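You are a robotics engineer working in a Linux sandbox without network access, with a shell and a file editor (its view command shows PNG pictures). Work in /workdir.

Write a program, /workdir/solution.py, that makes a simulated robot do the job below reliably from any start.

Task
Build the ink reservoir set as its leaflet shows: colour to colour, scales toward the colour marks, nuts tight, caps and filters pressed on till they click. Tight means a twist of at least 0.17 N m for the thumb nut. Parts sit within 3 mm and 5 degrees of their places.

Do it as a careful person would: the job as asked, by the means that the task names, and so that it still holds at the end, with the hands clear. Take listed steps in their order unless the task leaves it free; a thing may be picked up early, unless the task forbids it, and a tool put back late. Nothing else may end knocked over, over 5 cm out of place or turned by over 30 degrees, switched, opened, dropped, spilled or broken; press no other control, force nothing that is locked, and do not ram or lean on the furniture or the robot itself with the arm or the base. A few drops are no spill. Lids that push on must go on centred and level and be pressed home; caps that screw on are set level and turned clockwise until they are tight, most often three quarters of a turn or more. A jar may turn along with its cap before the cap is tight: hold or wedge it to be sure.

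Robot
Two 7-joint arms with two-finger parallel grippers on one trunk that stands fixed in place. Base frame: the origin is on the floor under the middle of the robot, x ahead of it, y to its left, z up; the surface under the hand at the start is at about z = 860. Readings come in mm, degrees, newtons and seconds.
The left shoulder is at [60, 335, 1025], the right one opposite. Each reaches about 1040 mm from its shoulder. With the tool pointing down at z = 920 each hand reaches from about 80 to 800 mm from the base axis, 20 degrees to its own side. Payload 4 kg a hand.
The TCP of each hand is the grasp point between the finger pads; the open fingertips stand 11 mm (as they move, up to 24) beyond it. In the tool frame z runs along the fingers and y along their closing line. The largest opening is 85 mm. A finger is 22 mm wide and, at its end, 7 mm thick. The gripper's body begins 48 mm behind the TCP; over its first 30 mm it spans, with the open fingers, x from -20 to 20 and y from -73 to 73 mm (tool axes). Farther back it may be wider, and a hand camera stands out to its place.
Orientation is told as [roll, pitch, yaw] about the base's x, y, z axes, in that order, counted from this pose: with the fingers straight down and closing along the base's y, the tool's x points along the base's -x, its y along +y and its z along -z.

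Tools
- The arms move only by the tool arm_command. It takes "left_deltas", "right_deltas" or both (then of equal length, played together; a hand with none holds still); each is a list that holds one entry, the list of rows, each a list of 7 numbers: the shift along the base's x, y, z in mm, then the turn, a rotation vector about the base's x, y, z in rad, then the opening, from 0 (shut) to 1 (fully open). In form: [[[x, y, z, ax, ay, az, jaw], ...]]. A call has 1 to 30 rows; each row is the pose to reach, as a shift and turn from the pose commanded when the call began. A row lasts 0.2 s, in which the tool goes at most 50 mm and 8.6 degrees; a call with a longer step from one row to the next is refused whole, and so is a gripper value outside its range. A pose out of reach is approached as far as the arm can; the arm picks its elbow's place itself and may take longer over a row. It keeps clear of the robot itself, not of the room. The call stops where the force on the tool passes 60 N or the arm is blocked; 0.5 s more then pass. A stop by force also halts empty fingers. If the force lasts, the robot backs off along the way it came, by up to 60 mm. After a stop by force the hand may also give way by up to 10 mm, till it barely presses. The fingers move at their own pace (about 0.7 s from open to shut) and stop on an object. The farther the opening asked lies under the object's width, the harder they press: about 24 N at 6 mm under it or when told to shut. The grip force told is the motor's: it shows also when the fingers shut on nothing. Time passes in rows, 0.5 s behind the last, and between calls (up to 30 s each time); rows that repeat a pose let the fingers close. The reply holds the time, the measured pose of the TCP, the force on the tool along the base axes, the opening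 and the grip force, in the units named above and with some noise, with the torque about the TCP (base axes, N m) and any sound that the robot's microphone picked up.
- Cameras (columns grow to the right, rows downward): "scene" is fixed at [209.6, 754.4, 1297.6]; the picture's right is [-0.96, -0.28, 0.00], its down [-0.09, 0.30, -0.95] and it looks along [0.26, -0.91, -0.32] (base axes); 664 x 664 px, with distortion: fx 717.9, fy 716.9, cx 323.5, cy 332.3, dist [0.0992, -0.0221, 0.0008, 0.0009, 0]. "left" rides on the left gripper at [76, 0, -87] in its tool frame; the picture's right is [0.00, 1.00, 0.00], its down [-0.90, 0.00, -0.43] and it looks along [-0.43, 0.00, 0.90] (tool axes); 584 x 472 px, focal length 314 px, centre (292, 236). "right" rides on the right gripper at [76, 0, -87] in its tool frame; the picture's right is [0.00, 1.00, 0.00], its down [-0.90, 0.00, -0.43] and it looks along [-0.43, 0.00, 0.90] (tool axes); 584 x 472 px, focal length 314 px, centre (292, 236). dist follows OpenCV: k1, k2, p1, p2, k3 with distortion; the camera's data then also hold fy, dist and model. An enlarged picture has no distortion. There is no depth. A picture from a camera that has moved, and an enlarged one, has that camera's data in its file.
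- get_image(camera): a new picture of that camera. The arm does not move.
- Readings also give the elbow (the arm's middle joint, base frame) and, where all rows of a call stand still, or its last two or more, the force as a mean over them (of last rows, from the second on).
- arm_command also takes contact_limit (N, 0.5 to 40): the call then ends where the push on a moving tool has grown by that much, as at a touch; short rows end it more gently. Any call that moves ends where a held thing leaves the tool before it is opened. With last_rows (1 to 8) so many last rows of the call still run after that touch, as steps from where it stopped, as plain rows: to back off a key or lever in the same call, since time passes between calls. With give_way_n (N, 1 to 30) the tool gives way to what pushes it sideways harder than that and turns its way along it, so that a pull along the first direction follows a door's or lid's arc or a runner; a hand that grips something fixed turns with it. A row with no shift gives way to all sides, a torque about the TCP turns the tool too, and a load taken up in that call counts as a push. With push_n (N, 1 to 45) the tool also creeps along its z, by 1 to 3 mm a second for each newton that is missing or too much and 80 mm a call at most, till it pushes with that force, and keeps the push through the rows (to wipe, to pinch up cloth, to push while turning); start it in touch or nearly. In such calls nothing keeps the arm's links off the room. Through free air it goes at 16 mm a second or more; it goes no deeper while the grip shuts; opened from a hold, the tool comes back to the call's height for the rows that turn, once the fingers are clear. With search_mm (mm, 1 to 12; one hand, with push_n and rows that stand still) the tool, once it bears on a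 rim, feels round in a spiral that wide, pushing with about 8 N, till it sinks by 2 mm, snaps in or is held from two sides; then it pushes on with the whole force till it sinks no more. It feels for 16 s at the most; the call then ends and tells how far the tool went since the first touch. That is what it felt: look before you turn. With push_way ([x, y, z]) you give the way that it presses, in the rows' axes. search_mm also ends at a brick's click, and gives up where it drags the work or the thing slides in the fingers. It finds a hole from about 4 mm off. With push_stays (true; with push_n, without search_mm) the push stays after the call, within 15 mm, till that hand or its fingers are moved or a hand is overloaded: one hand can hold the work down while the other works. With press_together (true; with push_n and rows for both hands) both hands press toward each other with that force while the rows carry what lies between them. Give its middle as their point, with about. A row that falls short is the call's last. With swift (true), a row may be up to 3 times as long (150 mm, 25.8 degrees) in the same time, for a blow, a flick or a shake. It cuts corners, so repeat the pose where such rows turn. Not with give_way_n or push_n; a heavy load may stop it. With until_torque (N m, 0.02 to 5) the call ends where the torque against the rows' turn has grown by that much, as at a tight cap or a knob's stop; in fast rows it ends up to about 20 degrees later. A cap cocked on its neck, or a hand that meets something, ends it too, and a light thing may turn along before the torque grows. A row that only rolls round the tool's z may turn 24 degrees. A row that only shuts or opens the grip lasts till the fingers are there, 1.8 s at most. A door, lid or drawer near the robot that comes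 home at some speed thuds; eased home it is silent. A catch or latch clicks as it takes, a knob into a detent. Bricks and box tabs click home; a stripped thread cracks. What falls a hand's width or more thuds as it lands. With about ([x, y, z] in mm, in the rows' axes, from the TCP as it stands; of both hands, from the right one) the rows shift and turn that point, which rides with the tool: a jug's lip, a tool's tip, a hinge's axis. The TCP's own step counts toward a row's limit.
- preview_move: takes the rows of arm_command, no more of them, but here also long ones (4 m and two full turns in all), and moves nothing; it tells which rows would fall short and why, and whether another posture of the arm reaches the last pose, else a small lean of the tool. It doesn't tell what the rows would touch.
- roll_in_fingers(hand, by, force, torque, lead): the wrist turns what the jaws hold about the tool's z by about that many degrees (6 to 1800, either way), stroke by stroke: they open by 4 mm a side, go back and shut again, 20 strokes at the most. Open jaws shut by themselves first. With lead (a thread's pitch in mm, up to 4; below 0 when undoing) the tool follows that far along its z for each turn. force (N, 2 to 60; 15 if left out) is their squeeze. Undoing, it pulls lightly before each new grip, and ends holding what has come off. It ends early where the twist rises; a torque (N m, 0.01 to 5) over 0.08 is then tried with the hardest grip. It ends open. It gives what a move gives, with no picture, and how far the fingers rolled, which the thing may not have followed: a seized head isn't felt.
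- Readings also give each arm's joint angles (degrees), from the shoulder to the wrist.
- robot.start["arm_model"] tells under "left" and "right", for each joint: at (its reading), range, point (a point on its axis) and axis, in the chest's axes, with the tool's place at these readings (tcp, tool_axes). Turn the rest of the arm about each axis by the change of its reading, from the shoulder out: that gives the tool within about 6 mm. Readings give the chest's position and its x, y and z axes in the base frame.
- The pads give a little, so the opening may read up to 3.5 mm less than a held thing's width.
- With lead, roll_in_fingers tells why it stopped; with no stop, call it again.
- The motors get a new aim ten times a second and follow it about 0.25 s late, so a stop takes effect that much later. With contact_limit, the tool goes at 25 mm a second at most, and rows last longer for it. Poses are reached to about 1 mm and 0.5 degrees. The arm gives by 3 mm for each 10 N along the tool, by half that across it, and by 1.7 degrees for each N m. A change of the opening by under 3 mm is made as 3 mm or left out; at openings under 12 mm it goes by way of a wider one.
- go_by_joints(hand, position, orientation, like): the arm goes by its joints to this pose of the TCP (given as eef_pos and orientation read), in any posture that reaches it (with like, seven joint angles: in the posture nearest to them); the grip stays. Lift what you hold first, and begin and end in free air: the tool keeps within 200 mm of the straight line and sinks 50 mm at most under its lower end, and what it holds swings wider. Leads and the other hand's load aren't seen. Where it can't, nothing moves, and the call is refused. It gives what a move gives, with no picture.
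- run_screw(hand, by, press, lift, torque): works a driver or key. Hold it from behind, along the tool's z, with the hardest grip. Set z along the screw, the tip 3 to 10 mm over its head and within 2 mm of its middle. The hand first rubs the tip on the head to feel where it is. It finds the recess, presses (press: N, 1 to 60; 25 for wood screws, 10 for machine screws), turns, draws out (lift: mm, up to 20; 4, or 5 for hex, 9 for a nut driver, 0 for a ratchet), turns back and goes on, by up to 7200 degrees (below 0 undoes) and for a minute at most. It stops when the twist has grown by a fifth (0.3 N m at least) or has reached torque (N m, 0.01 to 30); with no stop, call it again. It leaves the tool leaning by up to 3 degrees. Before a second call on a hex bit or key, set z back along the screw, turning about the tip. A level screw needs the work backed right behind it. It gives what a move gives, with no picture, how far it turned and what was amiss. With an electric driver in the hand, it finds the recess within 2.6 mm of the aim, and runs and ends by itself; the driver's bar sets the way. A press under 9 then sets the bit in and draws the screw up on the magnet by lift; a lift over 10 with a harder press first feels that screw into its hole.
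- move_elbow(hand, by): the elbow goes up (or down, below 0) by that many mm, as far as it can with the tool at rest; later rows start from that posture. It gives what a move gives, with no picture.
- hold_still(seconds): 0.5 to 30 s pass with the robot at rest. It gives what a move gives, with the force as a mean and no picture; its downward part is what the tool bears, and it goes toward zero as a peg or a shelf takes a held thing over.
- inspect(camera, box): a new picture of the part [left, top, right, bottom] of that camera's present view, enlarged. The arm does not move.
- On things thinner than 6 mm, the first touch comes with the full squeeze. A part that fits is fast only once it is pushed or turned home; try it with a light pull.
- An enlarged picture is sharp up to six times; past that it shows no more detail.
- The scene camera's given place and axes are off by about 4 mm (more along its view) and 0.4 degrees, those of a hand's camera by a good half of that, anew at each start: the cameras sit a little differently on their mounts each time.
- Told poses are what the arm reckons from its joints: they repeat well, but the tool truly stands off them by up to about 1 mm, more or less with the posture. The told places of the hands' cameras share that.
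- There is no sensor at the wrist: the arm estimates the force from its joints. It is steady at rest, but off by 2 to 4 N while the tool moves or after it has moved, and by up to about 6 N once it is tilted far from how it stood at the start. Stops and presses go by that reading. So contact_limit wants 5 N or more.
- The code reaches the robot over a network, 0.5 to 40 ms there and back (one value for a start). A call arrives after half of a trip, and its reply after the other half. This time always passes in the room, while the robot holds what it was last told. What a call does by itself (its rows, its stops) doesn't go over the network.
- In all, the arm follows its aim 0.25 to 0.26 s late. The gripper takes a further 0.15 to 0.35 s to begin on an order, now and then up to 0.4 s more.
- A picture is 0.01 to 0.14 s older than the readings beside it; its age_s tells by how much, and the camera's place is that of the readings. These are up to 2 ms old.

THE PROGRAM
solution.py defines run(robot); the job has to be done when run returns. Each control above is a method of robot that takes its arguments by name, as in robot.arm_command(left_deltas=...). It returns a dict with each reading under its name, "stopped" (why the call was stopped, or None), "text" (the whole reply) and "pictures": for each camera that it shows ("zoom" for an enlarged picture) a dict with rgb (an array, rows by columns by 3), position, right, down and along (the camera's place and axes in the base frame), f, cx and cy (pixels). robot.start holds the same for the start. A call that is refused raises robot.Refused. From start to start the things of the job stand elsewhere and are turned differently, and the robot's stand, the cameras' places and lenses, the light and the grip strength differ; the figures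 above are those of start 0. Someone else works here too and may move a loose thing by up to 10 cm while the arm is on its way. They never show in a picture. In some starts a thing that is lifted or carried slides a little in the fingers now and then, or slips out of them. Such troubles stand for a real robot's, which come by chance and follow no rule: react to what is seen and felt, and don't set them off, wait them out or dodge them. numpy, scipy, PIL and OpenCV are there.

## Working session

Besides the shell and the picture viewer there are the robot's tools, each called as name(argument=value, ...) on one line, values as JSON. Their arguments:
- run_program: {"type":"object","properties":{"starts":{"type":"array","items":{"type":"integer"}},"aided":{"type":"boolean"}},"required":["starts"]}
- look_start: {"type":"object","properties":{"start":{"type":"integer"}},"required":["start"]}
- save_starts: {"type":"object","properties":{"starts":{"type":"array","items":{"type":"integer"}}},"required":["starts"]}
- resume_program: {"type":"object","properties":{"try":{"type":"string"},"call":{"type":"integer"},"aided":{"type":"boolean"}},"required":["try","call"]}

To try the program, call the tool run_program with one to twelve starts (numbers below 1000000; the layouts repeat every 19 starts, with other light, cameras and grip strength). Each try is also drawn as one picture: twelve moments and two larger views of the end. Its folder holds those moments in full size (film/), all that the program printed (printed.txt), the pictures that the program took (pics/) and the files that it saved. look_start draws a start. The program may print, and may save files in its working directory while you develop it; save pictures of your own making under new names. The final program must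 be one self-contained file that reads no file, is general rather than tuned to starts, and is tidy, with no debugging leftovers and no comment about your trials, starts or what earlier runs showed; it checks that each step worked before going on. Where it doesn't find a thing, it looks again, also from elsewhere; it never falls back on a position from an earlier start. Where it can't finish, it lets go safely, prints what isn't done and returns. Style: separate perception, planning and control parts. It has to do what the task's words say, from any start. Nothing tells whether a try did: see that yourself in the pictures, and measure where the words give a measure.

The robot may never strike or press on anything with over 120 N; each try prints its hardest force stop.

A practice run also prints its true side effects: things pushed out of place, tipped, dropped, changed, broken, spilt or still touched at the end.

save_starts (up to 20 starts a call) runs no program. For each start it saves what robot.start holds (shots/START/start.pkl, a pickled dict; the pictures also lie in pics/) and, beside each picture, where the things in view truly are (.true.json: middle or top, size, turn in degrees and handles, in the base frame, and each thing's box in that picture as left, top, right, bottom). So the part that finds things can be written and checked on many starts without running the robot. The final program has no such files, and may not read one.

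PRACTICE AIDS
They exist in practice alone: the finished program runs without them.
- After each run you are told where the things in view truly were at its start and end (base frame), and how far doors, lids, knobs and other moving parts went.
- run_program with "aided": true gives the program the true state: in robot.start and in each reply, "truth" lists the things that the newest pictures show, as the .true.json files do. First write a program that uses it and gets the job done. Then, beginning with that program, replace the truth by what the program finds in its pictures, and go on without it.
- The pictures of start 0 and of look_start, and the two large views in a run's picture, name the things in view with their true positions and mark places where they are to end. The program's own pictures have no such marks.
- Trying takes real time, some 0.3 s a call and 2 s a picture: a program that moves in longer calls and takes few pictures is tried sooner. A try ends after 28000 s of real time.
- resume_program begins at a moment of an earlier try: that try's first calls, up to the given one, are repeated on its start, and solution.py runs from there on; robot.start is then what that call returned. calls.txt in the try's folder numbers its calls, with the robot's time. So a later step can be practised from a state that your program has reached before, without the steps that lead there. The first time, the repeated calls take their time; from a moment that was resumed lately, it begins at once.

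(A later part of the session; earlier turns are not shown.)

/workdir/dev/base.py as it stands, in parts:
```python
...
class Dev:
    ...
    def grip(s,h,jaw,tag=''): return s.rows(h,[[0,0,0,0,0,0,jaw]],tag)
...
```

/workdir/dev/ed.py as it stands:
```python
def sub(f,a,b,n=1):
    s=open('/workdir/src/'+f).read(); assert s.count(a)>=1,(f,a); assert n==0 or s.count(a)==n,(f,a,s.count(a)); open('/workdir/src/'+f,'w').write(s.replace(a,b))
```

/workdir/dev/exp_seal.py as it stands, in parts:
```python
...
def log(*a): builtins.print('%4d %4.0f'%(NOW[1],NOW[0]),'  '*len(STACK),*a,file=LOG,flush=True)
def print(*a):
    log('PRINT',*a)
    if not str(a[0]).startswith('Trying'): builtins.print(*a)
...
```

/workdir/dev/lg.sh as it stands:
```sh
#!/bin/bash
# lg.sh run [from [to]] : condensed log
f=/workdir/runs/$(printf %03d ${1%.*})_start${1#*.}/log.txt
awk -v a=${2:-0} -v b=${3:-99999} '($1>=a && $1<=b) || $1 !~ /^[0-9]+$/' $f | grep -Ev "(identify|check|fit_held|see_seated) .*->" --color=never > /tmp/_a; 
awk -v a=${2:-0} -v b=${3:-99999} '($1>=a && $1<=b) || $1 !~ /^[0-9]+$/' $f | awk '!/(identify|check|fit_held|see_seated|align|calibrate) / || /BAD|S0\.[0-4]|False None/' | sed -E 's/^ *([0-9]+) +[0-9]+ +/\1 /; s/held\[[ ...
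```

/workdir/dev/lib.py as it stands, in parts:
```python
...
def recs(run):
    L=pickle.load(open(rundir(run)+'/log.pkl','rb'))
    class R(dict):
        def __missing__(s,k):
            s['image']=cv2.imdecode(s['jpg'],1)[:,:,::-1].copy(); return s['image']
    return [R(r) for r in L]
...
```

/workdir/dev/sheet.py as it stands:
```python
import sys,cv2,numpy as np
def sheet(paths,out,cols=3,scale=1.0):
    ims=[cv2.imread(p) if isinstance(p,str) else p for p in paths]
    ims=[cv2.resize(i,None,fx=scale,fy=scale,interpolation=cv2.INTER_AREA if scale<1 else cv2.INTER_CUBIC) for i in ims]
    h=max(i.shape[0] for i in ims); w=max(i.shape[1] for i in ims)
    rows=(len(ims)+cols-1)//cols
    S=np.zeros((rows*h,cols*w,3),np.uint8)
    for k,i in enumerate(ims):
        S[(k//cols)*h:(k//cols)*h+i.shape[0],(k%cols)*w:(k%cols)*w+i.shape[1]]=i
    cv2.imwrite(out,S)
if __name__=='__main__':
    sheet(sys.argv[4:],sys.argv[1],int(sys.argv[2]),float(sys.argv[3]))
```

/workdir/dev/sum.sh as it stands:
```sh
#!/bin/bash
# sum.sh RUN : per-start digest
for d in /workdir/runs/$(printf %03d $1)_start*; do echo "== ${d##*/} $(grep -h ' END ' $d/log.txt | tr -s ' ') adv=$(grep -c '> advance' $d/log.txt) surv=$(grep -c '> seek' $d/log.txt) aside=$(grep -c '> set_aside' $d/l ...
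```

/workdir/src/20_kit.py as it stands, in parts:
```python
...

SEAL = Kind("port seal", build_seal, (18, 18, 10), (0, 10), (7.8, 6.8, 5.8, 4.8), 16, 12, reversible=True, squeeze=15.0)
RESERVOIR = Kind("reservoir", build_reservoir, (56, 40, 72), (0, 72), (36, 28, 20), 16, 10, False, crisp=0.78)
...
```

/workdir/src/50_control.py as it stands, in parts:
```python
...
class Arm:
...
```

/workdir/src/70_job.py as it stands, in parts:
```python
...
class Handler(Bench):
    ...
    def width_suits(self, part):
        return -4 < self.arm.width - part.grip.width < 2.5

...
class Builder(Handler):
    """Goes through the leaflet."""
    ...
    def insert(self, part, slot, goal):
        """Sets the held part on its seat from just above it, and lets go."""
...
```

View /tmp/a.png

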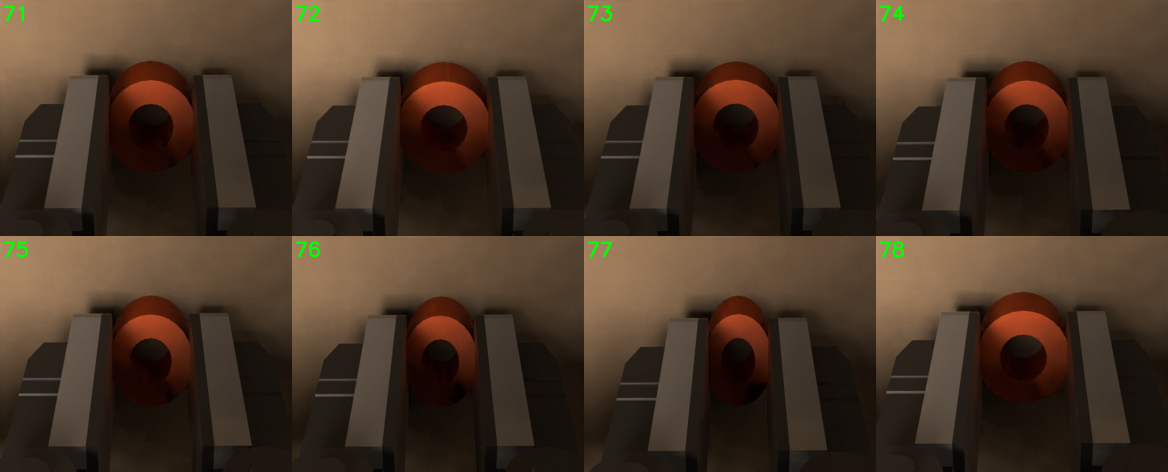

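```bash
cd /workdir; python3 - <<'EOF'
import sys; sys.path.insert(0,'dev')
from ed import sub
sub('src/20_kit.py','squeeze=15.0','squeeze=13.0')
sub('src/70_job.py','return -4 < self.arm.width - part.grip.width < 2.5','return -4.5 < self.arm.width - part.grip.width < 2.5')
EOF
cat dev/hook.py > dev/exp_seal.py
cat >> dev/exp_seal.py <<'EOF'
STAGES=STAGES[:1]
_read=Arm._read
WF=[]
def read(self,reply):
    _read(self,reply)
    if getattr(self,'opening',85)==SEAL.squeeze: WF.append((self.width,reply[self.side+'_grip_force']))
    elif WF: log('WF',' '.join('%.1f/%.0f'%w for w in WF)); WF.clear()
Arm._read=read
EOF
dev/mk.sh exp_seal; echo ok
```

```text
okTraceback (most recent call last):
  File "<stdin>", line 3, in <module>
  File "/workdir/dev/ed.py", line 2, in sub
    s=open('/workdir/src/'+f).read(); assert s.count(a)>=1,(f,a); assert n==0 or s.count(a)==n,(f,a,s.count(a)); open('/workdir/src/'+f,'w').write(s.replace(a,b))
      ~~~~^^^^^^^^^^^^^^^^^^^
FileNotFoundError: [Errno 2] No such file or directory: '/workdir/src/src/20_kit.py'
```

run_program(starts=[6,10,13,16,7,8], aided=true)

```text
start 6: the program ran to its end; ended at 316 s after 224 calls; force stops 0; side effects: none; picture: runs/030_start6/film.png
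truly, at the start (base frame, mm): port seal middle [409.0, -133.0, 865.0], turned 78.0 degrees; black reservoir middle [616.0, 135.0, 910.0], turned -96.0 degrees; port seal middle [688.0, 37.0, 865.0], turned -152.0 degrees; blue reservoir middle [489.0, 148.0, 910.0], turned -74.0 degrees; port seal middle [561.0, 172.0, 871.0], turned 17.0 degrees; pink reservoir middle [632.0, 209.0, 910.0], turned -43.0 degrees; port seal middle [637.0, -337.0, 871.0], turned -105.0 degrees; yellow reservoir middle [399.0, 198.0, 904.0], turned 177.0 degrees; strap bar middle [461.0, -50.0, 878.0], turned -90.0 degrees; thumb nut middle [555.0, -325.0, 873.0], turned 26.0 degrees; thumb nut middle [595.0, -227.0, 873.0], turned 61.0 degrees; black filler cap middle [499.0, 40.0, 873.0], turned -1.0 degrees; blue filler cap middle [520.0, -176.0, 873.0], turned -44.0 degrees; pink filler cap middle [450.0, -332.0, 873.0], turned 110.0 degrees; yellow filler cap middle [687.0, -158.0, 867.0], turned 1.0 degrees; black vent filter middle [443.0, -295.0, 876.0], turned -21.0 degrees
truly, at the end (base frame, mm): port seal middle [604.0, -25.0, 876.0], turned -16.0 degrees; black reservoir middle [616.0, 135.0, 910.0], turned -96.0 degrees; port seal middle [604.0, -75.0, 876.0], turned 121.0 degrees; blue reservoir middle [489.0, 148.0, 910.0], turned -74.0 degrees; port seal middle [604.0, 25.0, 876.0], turned -56.0 degrees; pink reservoir middle [632.0, 209.0, 910.0], turned -43.0 degrees; port seal middle [604.0, -125.0, 876.0], turned -94.0 degrees; yellow reservoir middle [399.0, 198.0, 904.0], turned 177.0 degrees; strap bar middle [461.0, -50.0, 878.0], turned -90.0 degrees; thumb nut middle [555.0, -325.0, 873.0], turned 26.0 degrees; thumb nut middle [595.0, -227.0, 873.0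], turned 61.0 degrees; black filler cap middle [499.0, 40.0, 873.0], turned -1.0 degrees; blue filler cap middle [520.0, -176.0, 873.0], turned -44.0 degrees; pink filler cap middle [450.0, -332.0, 873.0], turned 110.0 degrees; yellow filler cap middle [687.0, -158.0, 867.0], turned 1.0 degrees; black vent filter middle [443.0, -295.0, 876.0], turned -21.0 degrees

start 10: the program ran to its end; ended at 527 s after 326 calls; force stops 0; side effects: none; picture: runs/030_start10/film.png
truly, at the start (base frame, mm): port seal middle [401.0, -145.0, 865.0], turned -81.0 degrees; black reservoir middle [612.0, 148.0, 910.0], turned 0.0 degrees; port seal middle [657.0, 117.0, 871.0], turned -35.0 degrees; blue reservoir middle [490.0, 142.0, 910.0], turned 113.0 degrees; port seal middle [402.0, 74.0, 865.0], turned -2.0 degrees; pink reservoir middle [616.0, 215.0, 910.0], turned -88.0 degrees; port seal middle [688.0, -132.0, 865.0], turned -61.0 degrees; yellow reservoir middle [506.0, 215.0, 910.0], turned -84.0 degrees; strap bar middle [461.0, -50.0, 878.0], turned -90.0 degrees; thumb nut middle [587.0, -209.0, 873.0], turned 114.0 degrees; thumb nut middle [523.0, -87.0, 873.0], turned 138.0 degrees; black filler cap middle [464.0, -234.0, 873.0], turned -100.0 degrees; blue filler cap middle [647.0, -314.0, 873.0], turned -134.0 degrees; pink filler cap middle [533.0, -197.0, 873.0], turned 145.0 degrees; yellow filler cap middle [477.0, -329.0, 873.0], turned 116.0 degrees; black vent filter middle [403.0, -371.0, 870.0], turned 120.0 degrees
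truly, at the end (base frame, mm): port seal middle [604.0, -124.0, 876.0], turned -56.0 degrees; black reservoir middle [305.0, 41.0, 904.0], turned -90.0 degrees; port seal middle [604.0, -74.0, 876.0], turned -126.0 degrees; blue reservoir middle [490.0, 142.0, 910.0], turned 113.0 degrees; port seal middle [604.0, 26.0, 876.0], turned -91.0 degrees; pink reservoir middle [616.0, 215.0, 910.0], turned -88.0 degrees; port seal middle [604.0, -25.0, 876.0], turned 27.0 degrees; yellow reservoir middle [506.0, 215.0, 910.0], turned -84.0 degrees; strap bar middle [461.0, -50.0, 878.0], turned -90.0 degrees; thumb nut middle [587.0, -209.0, 873.0], turned 114.0 degrees; thumb nut middle [523.0, -87.0, 873.0], turned 138.0 degrees; black filler cap middle [464.0, -234.0, 873.0], turned -100.0 degrees; blue filler cap middle [647.0, -314.0, 873.0], turned -134.0 degrees; pink filler cap middle [533.0, -197.0, 873.0], turned 145.0 degrees; yellow filler cap middle [477.0, -329.0, 873.0], turned 116.0 degrees; black vent filter middle [403.0, -371.0, 870.0], turned 120.0 degrees

start 13: the program ran to its end; ended at 1142 s after 384 calls; force stops 0; side effects: none; picture: runs/030_start13/film.png
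truly, at the start (base frame, mm): black reservoir middle [666.0, 85.0, 910.0], turned -96.0 degrees; port seal middle [549.0, 25.0, 871.0], turned 119.0 degrees; blue reservoir middle [556.0, 85.0, 910.0], turned -92.0 degrees; port seal middle [514.0, -304.0, 871.0], turned -75.0 degrees; pink reservoir middle [666.0, 165.0, 910.0], turned -88.0 degrees; port seal middle [487.0, -362.0, 871.0], turned -104.0 degrees; yellow reservoir middle [517.0, 161.0, 910.0], turned -61.0 degrees; strap bar middle [511.0, -100.0, 878.0], turned -90.0 degrees; thumb nut middle [631.0, -371.0, 873.0], turned -30.0 degrees; thumb nut middle [554.0, -382.0, 873.0], turned -36.0 degrees; black filler cap middle [700.0, -301.0, 873.0], turned 178.0 degrees; blue filler cap middle [569.0, -33.0, 873.0], turned 2.0 degrees; pink filler cap middle [735.0, -232.0, 867.0], turned -123.0 degrees; yellow filler cap middle [701.0, -394.0, 873.0], turned 20.0 degrees; black vent filter middle [465.0, -272.0, 870.0], turned -134.0 degrees; blue vent filter middle [454.0, -135.0, 870.0], turned 101.0 degrees
truly, at the end (base frame, mm): black reservoir middle [666.0, 85.0, 910.0], turned -96.0 degrees; port seal middle [654.0, -25.0, 876.0], turned 150.0 degrees; blue reservoir middle [556.0, 85.0, 910.0], turned -92.0 degrees; port seal middle [654.0, -75.0, 876.0], turned -75.0 degrees; pink reservoir middle [666.0, 165.0, 910.0], turned -88.0 degrees; port seal middle [654.0, -124.0, 876.0], turned 163.0 degrees; yellow reservoir middle [517.0, 161.0, 910.0], turned -61.0 degrees; strap bar middle [511.0, -100.0, 878.0], turned -90.0 degrees; thumb nut middle [631.0, -371.0, 873.0], turned -30.0 degrees; thumb nut middle [554.0, -382.0, 873.0], turned -36.0 degrees; black filler cap middle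 [700.0, -301.0, 873.0], turned 178.0 degrees; blue filler cap middle [569.0, -33.0, 873.0], turned 2.0 degrees; pink filler cap middle [735.0, -232.0, 867.0], turned -123.0 degrees; yellow filler cap middle [701.0, -394.0, 873.0], turned 20.0 degrees; black vent filter middle [465.0, -272.0, 870.0], turned -135.0 degrees; blue vent filter middle [454.0, -135.0, 870.0], turned 101.0 degrees
Giving up: a port seal will not go to its place.
Not done: 1 x port seal.

start 16: the program ran to its end; ended at 987 s after 608 calls; force stops 0; side effects: none; picture: runs/030_start16/film.png
truly, at the start (base frame, mm): port seal middle [719.0, -296.0, 871.0], turned 22.0 degrees; black reservoir middle [716.0, 85.0, 910.0], turned -96.0 degrees; port seal middle [618.0, -75.0, 871.0], turned -90.0 degrees; blue reservoir middle [630.0, 78.0, 910.0], turned 98.0 degrees; port seal middle [597.0, -181.0, 871.0], turned 6.0 degrees; pink reservoir middle [716.0, 165.0, 910.0], turned -88.0 degrees; port seal middle [637.0, -189.0, 871.0], turned 158.0 degrees; yellow reservoir middle [613.0, 139.0, 910.0], turned -98.0 degrees; strap bar middle [561.0, -100.0, 878.0], turned -90.0 degrees; thumb nut middle [717.0, -365.0, 873.0], turned 178.0 degrees; thumb nut middle [506.0, -121.0, 867.0], turned 140.0 degrees; black filler cap middle [580.0, -376.0, 873.0], turned -10.0 degrees; blue filler cap middle [620.0, -335.0, 873.0], turned 155.0 degrees; pink filler cap middle [629.0, -143.0, 873.0], turned 147.0 degrees; yellow filler cap middle [665.0, -380.0, 873.0], turned -64.0 degrees; black vent filter middle [782.0, -324.0, 870.0], turned 149.0 degrees
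truly, at the end (base frame, mm): port seal middle [694.0, -119.0, 880.0], turned -120.0 degrees; port seal middle [407.0, -21.0, 869.0], turned -165.0 degrees; port seal middle [704.0, -74.0, 876.0], turned -130.0 degrees; strap bar middle [561.0, -100.0, 878.0], turned -90.0 degrees; thumb nut middle [506.0, -121.0, 867.0], turned 140.0 degrees; black filler cap middle [580.0, -376.0, 873.0], turned -10.0 degrees; blue filler cap middle [620.0, -335.0, 873.0], turned 155.0 degrees; pink filler cap middle [455.0, 81.0, 867.0], turned 163.0 degrees; blue vent filter middle [542.0, -389.0, 876.0], turned -2.0 degrees; pink vent filter middle [502.0, -200.0, 870.0], turned -55.0 degrees; folded teal t-shirt middle [661.0, -544.0, 891.0], turned -89.0 degrees; folded teal t-shirt middle [671.0, -540.0, 870.0], turned -91.0 degrees; teal t-shirt middle [658.0, 330.0, 882.0], its own corners (two of the hem, then the upper outer ends) [[607.0, 307.0, 863.0], [662.0, 336.0, 862.0], [690.0, 268.0, 861.0], [614.0, 445.0, 861.0]], the middle of its top edge [703.0, 365.0, 862.0], 22% lying open
Giving up: a port seal will not go to its place.
Not done: 2 x port seal.

start 7: the program ran to its end; ended at 372 s after 286 calls; force stops 0; side effects: none; picture: runs/030_start7/film.png
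truly, at the start (base frame, mm): port seal middle [532.0, -78.0, 871.0], turned 131.0 degrees; black reservoir middle [616.0, 135.0, 910.0], turned -96.0 degrees; port seal middle [507.0, -221.0, 871.0], turned -153.0 degrees; blue reservoir middle [525.0, 93.0, 910.0], turned 169.0 degrees; port seal middle [531.0, -173.0, 871.0], turned 72.0 degrees; pink reservoir middle [605.0, 205.0, 910.0], turned -124.0 degrees; port seal middle [567.0, -332.0, 871.0], turned -21.0 degrees; yellow reservoir middle [458.0, 196.0, 910.0], turned -21.0 degrees; strap bar middle [461.0, -50.0, 878.0], turned -90.0 degrees; thumb nut middle [402.0, -244.0, 867.0], turned 89.0 degrees; thumb nut middle [495.0, -331.0, 873.0], turned -90.0 degrees; black filler cap middle [525.0, -28.0, 873.0], turned 82.0 degrees; blue filler cap middle [401.0, -72.0, 867.0], turned -25.0 degrees; pink filler cap middle [691.0, -340.0, 867.0], turned -120.0 degrees; yellow filler cap middle [611.0, -288.0, 873.0], turned 93.0 degrees; black vent filter middle [410.0, 29.0, 870.0], turned 103.0 degrees
truly, at the end (base frame, mm): port seal middle [604.0, -75.0, 876.0], turned 90.0 degrees; black reservoir middle [616.0, 135.0, 910.0], turned -96.0 degrees; port seal middle [604.0, -24.0, 876.0], turned -154.0 degrees; blue reservoir middle [525.0, 93.0, 910.0], turned 169.0 degrees; port seal middle [604.0, 25.0, 876.0], turned 15.0 degrees; pink reservoir middle [605.0, 205.0, 910.0], turned -124.0 degrees; port seal middle [604.0, -125.0, 876.0], turned -5.0 degrees; yellow reservoir middle [458.0, 196.0, 910.0], turned -21.0 degrees; strap bar middle [461.0, -50.0, 878.0], turned -90.0 degrees; thumb nut middle [402.0, -244.0, 867.0], turned 89.0 degrees; thumb nut middle [495.0, -331.0,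 873.0], turned -90.0 degrees; black filler cap middle [525.0, -28.0, 873.0], turned 82.0 degrees; blue filler cap middle [401.0, -72.0, 867.0], turned -25.0 degrees; pink filler cap middle [691.0, -340.0, 867.0], turned -120.0 degrees; yellow filler cap middle [611.0, -288.0, 873.0], turned 93.0 degrees; black vent filter middle [410.0, 29.0, 870.0], turned 103.0 degrees

start 8: the program ran to its end; ended at 958 s after 374 calls; force stops 0; side effects: none; picture: runs/030_start8/film.png
truly, at the start (base frame, mm): port seal middle [402.0, -160.0, 865.0], turned 127.0 degrees; black reservoir middle [616.0, 135.0, 910.0], turned -96.0 degrees; port seal middle [604.0, -291.0, 871.0], turned -4.0 degrees; blue reservoir middle [506.0, 135.0, 910.0], turned -92.0 degrees; port seal middle [528.0, -328.0, 871.0], turned -7.0 degrees; pink reservoir middle [616.0, 215.0, 910.0], turned -88.0 degrees; port seal middle [583.0, -208.0, 871.0], turned -132.0 degrees; yellow reservoir middle [506.0, 215.0, 910.0], turned -84.0 degrees; strap bar middle [461.0, -50.0, 878.0], turned -90.0 degrees; thumb nut middle [684.0, -323.0, 867.0], turned -103.0 degrees; thumb nut middle [695.0, -83.0, 867.0], turned 103.0 degrees; black filler cap middle [541.0, -280.0, 873.0], turned 140.0 degrees; blue filler cap middle [624.0, -332.0, 873.0], turned 136.0 degrees; pink filler cap middle [407.0, -45.0, 867.0], turned -104.0 degrees; yellow filler cap middle [636.0, -285.0, 873.0], turned -90.0 degrees; black vent filter middle [433.0, -263.0, 876.0], turned 49.0 degrees
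truly, at the end (base frame, mm): port seal middle [604.0, 25.0, 876.0], turned -142.0 degrees; black reservoir middle [616.0, 135.0, 910.0], turned -96.0 degrees; port seal middle [604.0, -25.0, 876.0], turned 54.0 degrees; blue reservoir middle [506.0, 135.0, 910.0], turned -92.0 degrees; port seal middle [605.0, -124.0, 880.0], turned -23.0 degrees; pink reservoir middle [616.0, 215.0, 910.0], turned -88.0 degrees; port seal middle [604.0, -74.0, 876.0], turned -126.0 degrees; yellow reservoir middle [506.0, 215.0, 910.0], turned -84.0 degrees; strap bar middle [461.0, -50.0, 878.0], turned -90.0 degrees; thumb nut middle [684.0, -323.0, 867.0], turned -103.0 degrees; thumb nut middle [695.0, -83.0, 867.0], turned 103.0 degrees; black filler cap middle [541.0, -280.0, 873.0], turned 140.0 degrees; blue filler cap middle [624.0, -332.0, 873.0], turned 136.0 degrees; pink filler cap middle [407.0, -45.0, 867.0], turned -104.0 degrees; yellow filler cap middle [636.0, -285.0, 873.0], turned -90.0 degrees; black vent filter middle [433.0, -263.0, 876.0], turned 49.0 degrees
Giving up: a port seal will not go to its place.
Not done: 1 x port seal.
```

```bash
cd /workdir; dev/sum.sh 30 5; grep -h WF runs/030_start{8,16}/log.txt | cut -c1-150 | head -50
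```

```text
== 030_start10  326 527 END real 649 s adv=7 surv=2 aside=2 press=0
      2 PRINT Trying again: the fingers did not get the port seal right.
== 030_start13  384 1142 END real 1417 s adv=30 surv=2 aside=26 press=0
     26 PRINT Trying again: there is no way to take the port seal.
      2 STOP stopped in row 1 (right hand): the held thing left the tool
      1 PRINT Trying again: the fingers did not get the port seal right.
      1 PRINT Not done: 1 x port seal.
      1 PRINT Giving up: a port seal will not go to its place.
== 030_start16  608 987 END real 1101 s adv=30 surv=1 aside=26 press=0
     12 PRINT Trying again: there is no way to take the port seal.
      4 STOP stopped in row 1 (left hand): the held thing left the tool
      4 PRINT Trying again: the fingers did not get the port seal right.
      2 STOP stopped in row 1 (right hand): the held thing left the tool
      1 TXT heard: thud
== 030_start6  224 316 END real 424 s adv=5 surv=1 aside=0 press=0
== 030_start7  286 372 END real 438 s adv=7 surv=3 aside=0 press=0
      3 STOP stopped in row 1 (right hand): the held thing left the tool
      3 PRINT Trying again: the fingers did not get the port seal right.
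== 030_start8  374 958 END real 1161 s adv=30 surv=0 aside=26 press=0
     26 PRINT Trying again: there is no way to take the port seal.
      1 STOP stopped in row 8 (right hand): the held thing left the tool
      1 STOP stopped in row 7 (right hand): the held thing left the tool
      1 STOP stopped in row 1 (left hand): the held thing left the tool
      1 PRINT Trying again: the port seal is not on its seat.
 133  189    WF 16.4/4 16.4/4 16.4/3 16.4/4 16.4/4 16.4/4 16.4/4 16.4/4 16.4/5 17.6/8
 168  233    WF 16.0/4 16.0/3 16.0/4 16.0/3 16.0/4 16.0/3 16.0/3 16.8/7
 200  262    WF 16.0/4 16.0/5 16.0/5 16.0/5 16.0/5 16.0/5 16.0/4 16.0/5 16.0/4 16.4/6
 230  298    WF 16.4/4 16.4/4 16.4/4 16.4/4 16.4/4 16.4/4 16.4/4 16.4/3 16.8/6
 107  181    WF 17.3/0 15.6/4 15.6/5
 134  227    WF 16.0/4 16.0/4 16.0/3 16.0/4 16.0/4 16.0/3 16.0/4 16.0/4 16.7/6
 166  260    WF 16.0/5 16.0/5 16.0/5 16.0/5 16.0/5 16.0/5 16.0/5 16.0/6 17.3/7
 181  280    WF 15.6/3 15.6/4
 201  313      WF 16.0/3 16.0/4 16.0/4 15.6/3 16.0/3 16.0/4
 229  347          WF 16.0/5 16.0/5 16.0/4 16.0/4 16.0/5 16.0/5 16.0/5 16.0/5 16.0/5
 286  418          WF 16.0/3 16.0/3 16.0/3 16.0/3 16.0/3 16.0/3 16.0/3 16.0/3 16.0/3
 308  466        WF 15.6/5 15.6/4
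 344  524          WF 24.5/1 16.0/4 16.0/3 16.0/3 16.0/4 16.0/3 16.0/4 16.0/4 16.0/3 16.0/4
 379  592          WF 16.3/4 16.3/4 16.3/4 16.3/4 16.3/4 16.3/4 16.3/4 16.3/5 16.3/4
 402  642        WF 15.0/10 24.8/0
 440  697          WF 16.3/4 16.3/4 16.3/5 16.3/4 16.3/4 16.3/5 16.3/3 16.3/4 16.3/4
 466  730          WF 24.8/0 16.0/3 16.0/3 16.0/3 16.0/3 16.0/4 16.0/3 16.0/3 16.0/4 16.0/3
 501  792          WF 16.3/3 16.3/4 16.3/4 16.3/3 16.3/3 16.3/3 16.3/3 16.3/3 16.3/3
 535  848          WF 24.5/1 16.0/4 16.0/4 16.0/4 16.0/4 16.0/4 16.0/3 16.0/4 16.0/3 16.0/4
 568  903          WF 16.3/4 16.3/4 16.3/4 16.3/4 16.3/4 16.3/4 16.3/4 16.3/4 16.3/4
 596  966      WF 15.0/18 16.3/2 15.3/0 15.3/0 15.3/0
```

```bash
cd /workdir; dev/lg.sh 30.16 130 420 | grep -v "WF\|plan port" | head -90
```

```text
133 lower 899 10 -> 0.3 at[705.4,-28,899.3]^9.9 w16.7 F-2.5 T0.07 
137 > advance port seal [blue,pink,yellow]
151 lower 894.5 10 -> -0.1 at[634.8,-189.6,894.4]^9.8 w26.5 F-0.4 T0.26 
165 STOP stopped in row 7 (right hand): the held thing left the tool
165 lower 898.5 10 -> 1.5 at[704.9,-79.5,900]^10.4 w17.3 F3.4 T0.13 (4.1s)
169 > advance port seal [pink,yellow]
178 lower 893.9 10 -> -0.6 at[598.1,-180.3,893.3]^0.2 w26.5 F1.1 T0.14 
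182 PRINT Trying again: the fingers did not get the port seal right.
182 > advance port seal [pink,yellow]
192 lower 893.8 10 -> 0 at[618.8,-73.2,893.8]^0.3 w26.9 F0.9 T0.01 
198 PRINT Trying again: the port seal has slipped out of the fingers.
198 > advance port seal [pink,yellow]
198 > seek port seal
201 TXT heard: thud
205 > free port seal
205 > set_aside port seal
215 lower 892.8 10 -> -0.6 at[597.6,-179.1,892.2]^0.1 w27.2 F1.4 T0.11 
218 > put_down port seal T0.2 right 0 pick[598,-180,893,-15,0,0] place[405,-8,887,0,0,0]
228 lower 886.4 6 -> 0.6 at[404.6,-7.9,887]^0.1 w16 F0.1 T0.21 
232 > advance port seal [pink,yellow]
232 > free port seal
232 > set_aside port seal
232 > set_aside pink filler cap
232 plan pink filler cap -> T0.2 right 0 pick[630,-142,894,-15,0,0] place[456,82,888,0,0,0]  
243 lower 894.1 10 -> 0.4 at[629.8,-140.7,894.5]^0.4 w29.6 F-2 T0.08 
246 > put_down pink filler cap T0.2 right 0 pick[630,-142,894,-15,0,0] place[456,82,888,0,0,0]
256 lower 887.5 6 -> 0.3 at[456.4,81.5,887.8]^0 w20.7 F2.3 T0.11 
260 > advance port seal [pink,yellow]
260 > free port seal
260 > set_aside port seal
272 lower 886.9 10 -> -0.3 at[404.9,-7.7,886.6]^0.5 w25.8 F-0.1 T0.1 
275 > put_down port seal T0.2 right 0 pick[405,-8,887,-15,0,0] place[405,-98,887,0,0,0]
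285 lower 886.2 6 -> 0.3 at[405.1,-98.3,886.5]^0.3 w16 F0.7 T0.17 
289 > advance port seal [pink,yellow]
289 > free port seal
289 > set_aside port seal
296 PRINT Trying again: there is no way to take the port seal.
296 > advance port seal [pink,yellow]
296 > free port seal
296 > set_aside port seal
305 lower 886.7 10 -> -0.7 at[406.1,-97.4,886]^0.3 w27.2 F-0.3 T0.13 
309 PRINT Trying again: the fingers did not get the port seal right.
309 > advance port seal [pink,yellow]
309 > free port seal
309 > set_aside port seal
318 PRINT Trying again: there is no way to take the port seal.
318 > advance port seal [pink,yellow]
318 > free port seal
318 > set_aside port seal
329 lower 886.8 10 -> 0 at[405.3,-98.3,886.8]^0.4 w27.2 F0.5 T0.06 
330 STOP stopped in row 1 (left hand): the held thing left the tool
333 > put_down port seal T0.7 left 0 pick[405,-98,887,0,0,0] place[405,-8,887,0,0,0]
343 lower 886.5 6 -> 0.2 at[403.3,-8,886.7]^0.4 w16 F2.8 T0.08 
347 > advance port seal [pink,yellow]
347 > free port seal
347 > set_aside port seal
355 PRINT Trying again: there is no way to take the port seal.
355 > advance port seal [pink,yellow]
355 > free port seal
355 > set_aside port seal
365 lower 886.8 10 -> -0.6 at[404.1,-6.9,886.2]^0.4 w25.5 F2.7 T-0.02 
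368 > put_down port seal T0.7 left 0 pick[404,-7,887,-15,0,0] place[405,-98,887,0,0,0]
378 lower 885.7 6 -> 1.2 at[404.8,-98.8,886.9]^0.3 w16.3 F4.5 T0.15 
382 > advance port seal [pink,yellow]
382 > free port seal
382 > set_aside port seal
388 PRINT Trying again: there is no way to take the port seal.
388 > advance port seal [pink,yellow]
388 > free port seal
388 > set_aside port seal
399 lower 886.8 10 -> -0.4 at[405.5,-97.7,886.4]^0.2 w25.8 F2.6 T0.06 
401 STOP stopped in row 1 (left hand): the held thing left the tool
403 PRINT Trying again: the fingers did not get the port seal right.
403 > advance port seal [pink,yellow]
403 > free port seal
403 > set_aside port seal
410 PRINT Trying again: there is no way to take the port seal.
410 > advance port seal [pink,yellow]
410 > free port seal
410 > set_aside port seal
415 PRINT Trying again: there is no way to take the port seal.
415 > advance port seal [pink,yellow]
415 > free port seal
415 > set_aside port seal
```

```bash
cd /workdir; dev/lg.sh 30.8 205 262 | grep -v "WF" | head -24; echo; dev/lg.sh 30.13 60 260 | grep -v "WF" | tail -32; grep -h "port seal" runs/030_start13/log.txt | tail -4 | cut -c1-160; cat dev/t_why.py
```

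```text
215 lower 893.6 10 -> -0.5 at[529.4,-328,893.1]^0.1 w26 F0.5 T0.06 
229 STOP stopped in row 8 (right hand): the held thing left the tool
229 lower 898.8 10 -> 1.8 at[605.8,-123.8,900.6]^0.2 w16.8 F1.5 T0.13 
233 see_seated port seal -> S0.46 [607.7,-126.4,871]^0 err[2.7,-2.4,-4] tilt21 BAD #98 
239 see_seated port seal -> S0.34 [607.1,-121.8,871]^0 err[2.1,2.2,-4] tilt21 BAD #99 
243 see_seated port seal -> S0.35 [609.4,-124.7,871.1]^0 err[4.4,-0.7,-3.9] tilt21 BAD #100 
247 PRINT Trying again: the port seal is not on its seat.
247 > advance port seal [yellow]
247 plan port seal -> None  (7.2s)
247 > free port seal
247 > set_aside port seal
247 plan port seal -> None  (9.4s)
253 PRINT Trying again: there is no way to take the port seal.
253 > advance port seal [yellow]
253 plan port seal -> None  (9.9s)
253 > free port seal
253 > set_aside port seal
253 plan port seal -> None  (12.1s)
258 PRINT Trying again: there is no way to take the port seal.
258 > advance port seal [yellow]
258 plan port seal -> None  (7.9s)
258 > free port seal
258 > set_aside port seal
258 plan port seal -> None  (9.3s)

79 identify [640.1,59.2,906] -> None black reservoir [654.8,76.5,889.1]^89.8 err[23.6,9.6,-20.7] tilt0 BAD #40 (18.8s)
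101 identify [644.1,164.3,906] -> None pink reservoir [669,166.6,863.8]^1.1 err[3.6,1.8,-2.7] tilt0 BAD #57 (8.0s)
128 > advance port seal
128 plan port seal -> T6 right 10 pick[548,25,895,-120,10,0] place[654,-25,900,-90,10,0]  (15.4s)
138 lower 894.7 10 -> -0.8 at[548.6,23.6,893.9]^10 w27.2 F-0.8 T0.29 
139 STOP stopped in row 1 (right hand): the held thing left the tool
153 lower 899.5 10 -> 0.4 at[653.9,-26,899.9]^10.2 w17.6 F0.8 T0.05 
157 > advance port seal [blue,pink,yellow]
157 plan port seal -> T3.7 right 0 pick[514,-303,894,-270,0,0] place[654,-74,898,-270,0,0]  (5.8s)
171 lower 893.5 10 -> -0.5 at[513.2,-302.2,893]^0.2 w26 F0.1 T-0.01 
185 lower 897.8 10 -> 0.1 at[654,-74,897.9]^0.5 w18 F0.4 T0.19 
189 > advance port seal [pink,yellow]
189 plan port seal -> T6.1 right 0 pick[490,-361,894,-180,0,0] place[654,-127,898,-270,0,0]  (7.1s)
199 lower 893.5 10 -> 0.1 at[489,-361.1,893.6]^0.3 w26.4 F0.4 T-0.14 
203 PRINT Trying again: the fingers did not get the port seal right.
203 > advance port seal [pink,yellow]
203 > seek port seal
209 plan port seal -> T5.4 right 0 pick[491,-360,893,-180,0,0] place[654,-127,898,-270,0,0]  (5.7s)
219 lower 893.5 10 -> 0 at[489.6,-360.5,893.5]^0.1 w27.2 F-0.3 T0.15 
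220 STOP stopped in row 1 (right hand): the held thing left the tool
234 lower 896.8 10 -> 1.2 at[653.7,-126.5,898]^0.1 w16.8 F2.8 T-0.02 
238 > advance port seal [yellow]
238 > seek port seal
 382 1138      check port seal -> True [654.2, -74.6, 872.2]^0.7 n3 err[0.2, 0.3, 1.2] tilt0 #162 
 383 1138  PRINT Trying again: there is no way to take the port seal.
 383 1138  PRINT Giving up: a port seal will not go to its place.
 384 1142  PRINT Not done: 1 x port seal.
import sys; sys.path.insert(0,'/workdir/dev')
from lib import *
S=load(); np.set_printoptions(precision=1,suppress=True)
for run,idx,name in (('25.4',-1,'pink filler cap'),('25.13',-1,'pink filler cap'),('25.3',195,'black filler cap')):
    W=recworld(S,recs(run)[idx]); part=[p for p in W.parts if str(p)==name][0]
    print(run,'carrier',W.carrier[:3,3],'part',part.middle,[ (str(p),p.middle) for p in W.loose() if p is not part and np.linalg.norm(p.middle-part.middle)<90])
    sc=W.scenery(without=[part]); res=[]
    for side in S.SIDES:
      for tilt in (0,10,18,-10,26,-18):
        for spin,width in S.grip_spins(part):
            pick=part.pose@S.grip_frame(part.kind,spin,tilt,0,9,width); rise=S.pick_rise(part,pick,width)
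            spare=min(S.posture(side,S.shifted(pick,S.UP*l)).spare for l in (0,rise))
            rooms=[[S.clearance([c],pick,o,20) for c in S.hand_clouds(30)] for o in (W.things(without=[part]),S.keep_out_shape().at(W.tray))]
            res.append((min(spare-3,np.min(rooms)-1.2),side,tilt,S.coordinates(side,pick)[3].round(),round(spare),np.array(rooms).ravel(),S.pick_cost(part,side,pick,width,sc)))
    for r in sorted(res,key=lambda r:-r[0])[:5]: print('  ',*r[1:])
```

```bash
cd /workdir; awk '$1>=238 && $1<=275' runs/030_start13/log.txt | cut -c1-170 | head -24; python3 - <<'EOF'
import sys; sys.path.insert(0,'dev')
from lib import *
L=recs('30.8'); ims=[L[i]['image'][:,:,::-1] for i in (96,97,98,99,100)]
L=recs('30.13'); 
print([ (t['centre'],t['tilt']) for r in L[:1] for t in r['truth'] if t['name']=='port seal'])
ims+=[L[i]['image'][:,:,::-1] for i in (160,161,162)]
sheet(ims,'/tmp/a.png',4,.5)
EOF
```

```text
 238  364    see_seated port seal -> S0.87 [653.8, -123.4, 871.1]^0.0 err[-0.2, 0.6, 0.0] tilt0 #103 
 238  364  > advance port seal [yellow]
 238  364    > seek port seal
 268  421      > comb_carrier port seal [654.0, -98.9, 870.9] 0.6
 272  431    plan port seal -> None  (13.6s)
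 272  431    > free port seal
 272  431      > set_aside port seal
 272  431        plan port seal -> None  (5.5s)
[([549.0, 25.0, 871.0], 0), ([514.0, -304.0, 871.0], 0), ([487.0, -362.0, 871.0], 0)]
```

View /tmp/a.png

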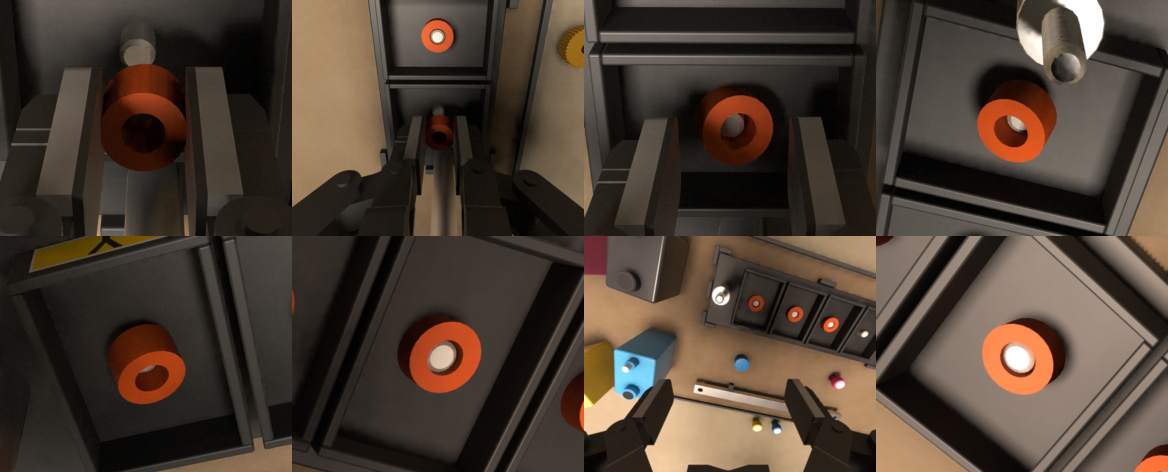

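```bash
cd /workdir; python3 - <<'EOF'
import sys; sys.path.insert(0,'dev')
from lib import *
for run in ('30.13','25.13'):
    L=recs(run); seen={}
    for i,r in enumerate(L):
        for t in r['truth'] or []:
            if t['name']=='port seal': seen.setdefault((tuple(np.round(np.array(t['centre'])/8)),),[t['centre'],t['tilt'],[]])[2].append(i)
    for v in list(seen.values())[:6]: print(run,v[0],v[1],v[2][:12])
EOF
grep -h "port seal" runs/025_start13/log.txt | head -8 | cut -c1-170
```

```text
30.13 [549.0, 25.0, 871.0] 0 [0, 1, 2, 3, 4, 5, 6, 7, 8, 9, 10, 11]
30.13 [514.0, -304.0, 871.0] 0 [0, 1, 2, 3, 4, 5, 6, 7, 8, 9, 10, 11]
30.13 [487.0, -362.0, 871.0] 0 [0, 1, 2, 3, 4, 5, 6, 7, 8, 9, 10, 11]
30.13 [732.0, 189.0, 865.0] 0 [2, 3, 4, 5, 6, 7, 8, 9, 10, 11, 12, 64]
30.13 [549.0, 25.0, 911.0] 0 [77]
30.13 [654.0, -24.0, 964.0] 0 [78]
25.13 [549.0, 25.0, 871.0] 0 [0, 1, 2, 3, 4, 5, 6, 7, 8, 9, 10, 11]
25.13 [514.0, -304.0, 871.0] 0 [0, 1, 2, 3, 4, 5, 6, 7, 8, 9, 10, 11]
25.13 [487.0, -362.0, 871.0] 0 [0, 1, 2, 3, 4, 5, 6, 7, 8, 9, 10, 11]
25.13 [732.0, 189.0, 865.0] 0 [2, 3, 4, 5, 6, 7, 8, 9, 10, 11, 12, 56]
25.13 [548.0, 25.0, 871.0] 0 [65, 66, 67, 68, 69, 70, 71, 72, 73, 74, 75, 76]
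25.13 [515.0, -304.0, 903.0] 1 [70]
  51   86    identify [486.7, -360.6, 874.9] -> None port seal [486.9, -361.3, 865.9]^0.0 err[-0.1, 0.7, -0.1] tilt0 #16 
  52   86    identify [513.5, -303.0, 874.9] -> None port seal [514.0, -303.1, 865.9]^0.0 err[0.0, 0.9, -0.1] tilt0 #17 
  75  120    check port seal -> True [513.8, -303.5, 865.9]^0.0 n2 err[-0.2, 0.5, -0.1] tilt0 #36 
  79  120    identify [546.9, 24.5, 874.9] -> None port seal [549.1, 26.2, 865.9]^0.0 err[0.1, 1.2, -0.1] tilt0 #40 (3.2s)
  94  188    check port seal -> True [549.2, 25.6, 865.9]^0.0 n2 err[0.2, 0.6, -0.1] tilt0 #50 
 107  245    identify [729.1, 195.3, 874.9] -> None port seal [732.5, 189.6, 859.9]^0.0 err[0.5, 0.6, -0.1] tilt0 #60 
 107  245  > advance port seal
 107  245    plan port seal -> T14.7 left held[6.6, 0.0, 27.5]^10.0 pick[734, 190, 888, 0, -10, 0] place[654, -26, 899, 270, -10, 0]  (12.6s)
```

```bash
cd /workdir; python3 - <<'EOF'
import sys; sys.path.insert(0,'dev')
from ed import sub
sub('20_kit.py','squeeze=15.0','squeeze=13.0')
sub('70_job.py','return -4 < self.arm.width - part.grip.width < 2.5','return -4.5 < self.arm.width - part.grip.width < 2.5')
EOF
cat >> dev/exp_seal.py <<'EOF'
Builder.ATTEMPTS=9
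EOF
dev/mk.sh exp_seal; grep -c "squeeze=13" solution.py; awk '$1>=243 && $1<=253' runs/030_start8/log.txt | cut -c1-170 | head
```

```text
1
 243  319    see_seated port seal -> S0.35 [609.4, -124.7, 871.1]^0.0 err[4.4, -0.7, -3.9] tilt21 BAD #100 
 247  326    check port seal -> True [605.0, -124.9, 874.8]^20.7 n1 err[1.3, 0.3, -0.5] tilt21 #101 
 247  326  PRINT Trying again: the port seal is not on its seat.
 247  326  > advance port seal [yellow]
 247  326    plan port seal -> None  (7.2s)
 247  326    > free port seal
 247  326      > set_aside port seal
 247  326        plan port seal -> None  (9.4s)
 251  347      check port seal -> True [605.3, -125.2, 875.6]^20.8 n2 err[1.6, -0.0, 0.3] tilt21 #102 
 253  347      check thumb nut -> True [686.2, -322.5, 860.1]^0.0 n2 err[2.2, 0.5, 0.1] tilt0 #104 
```

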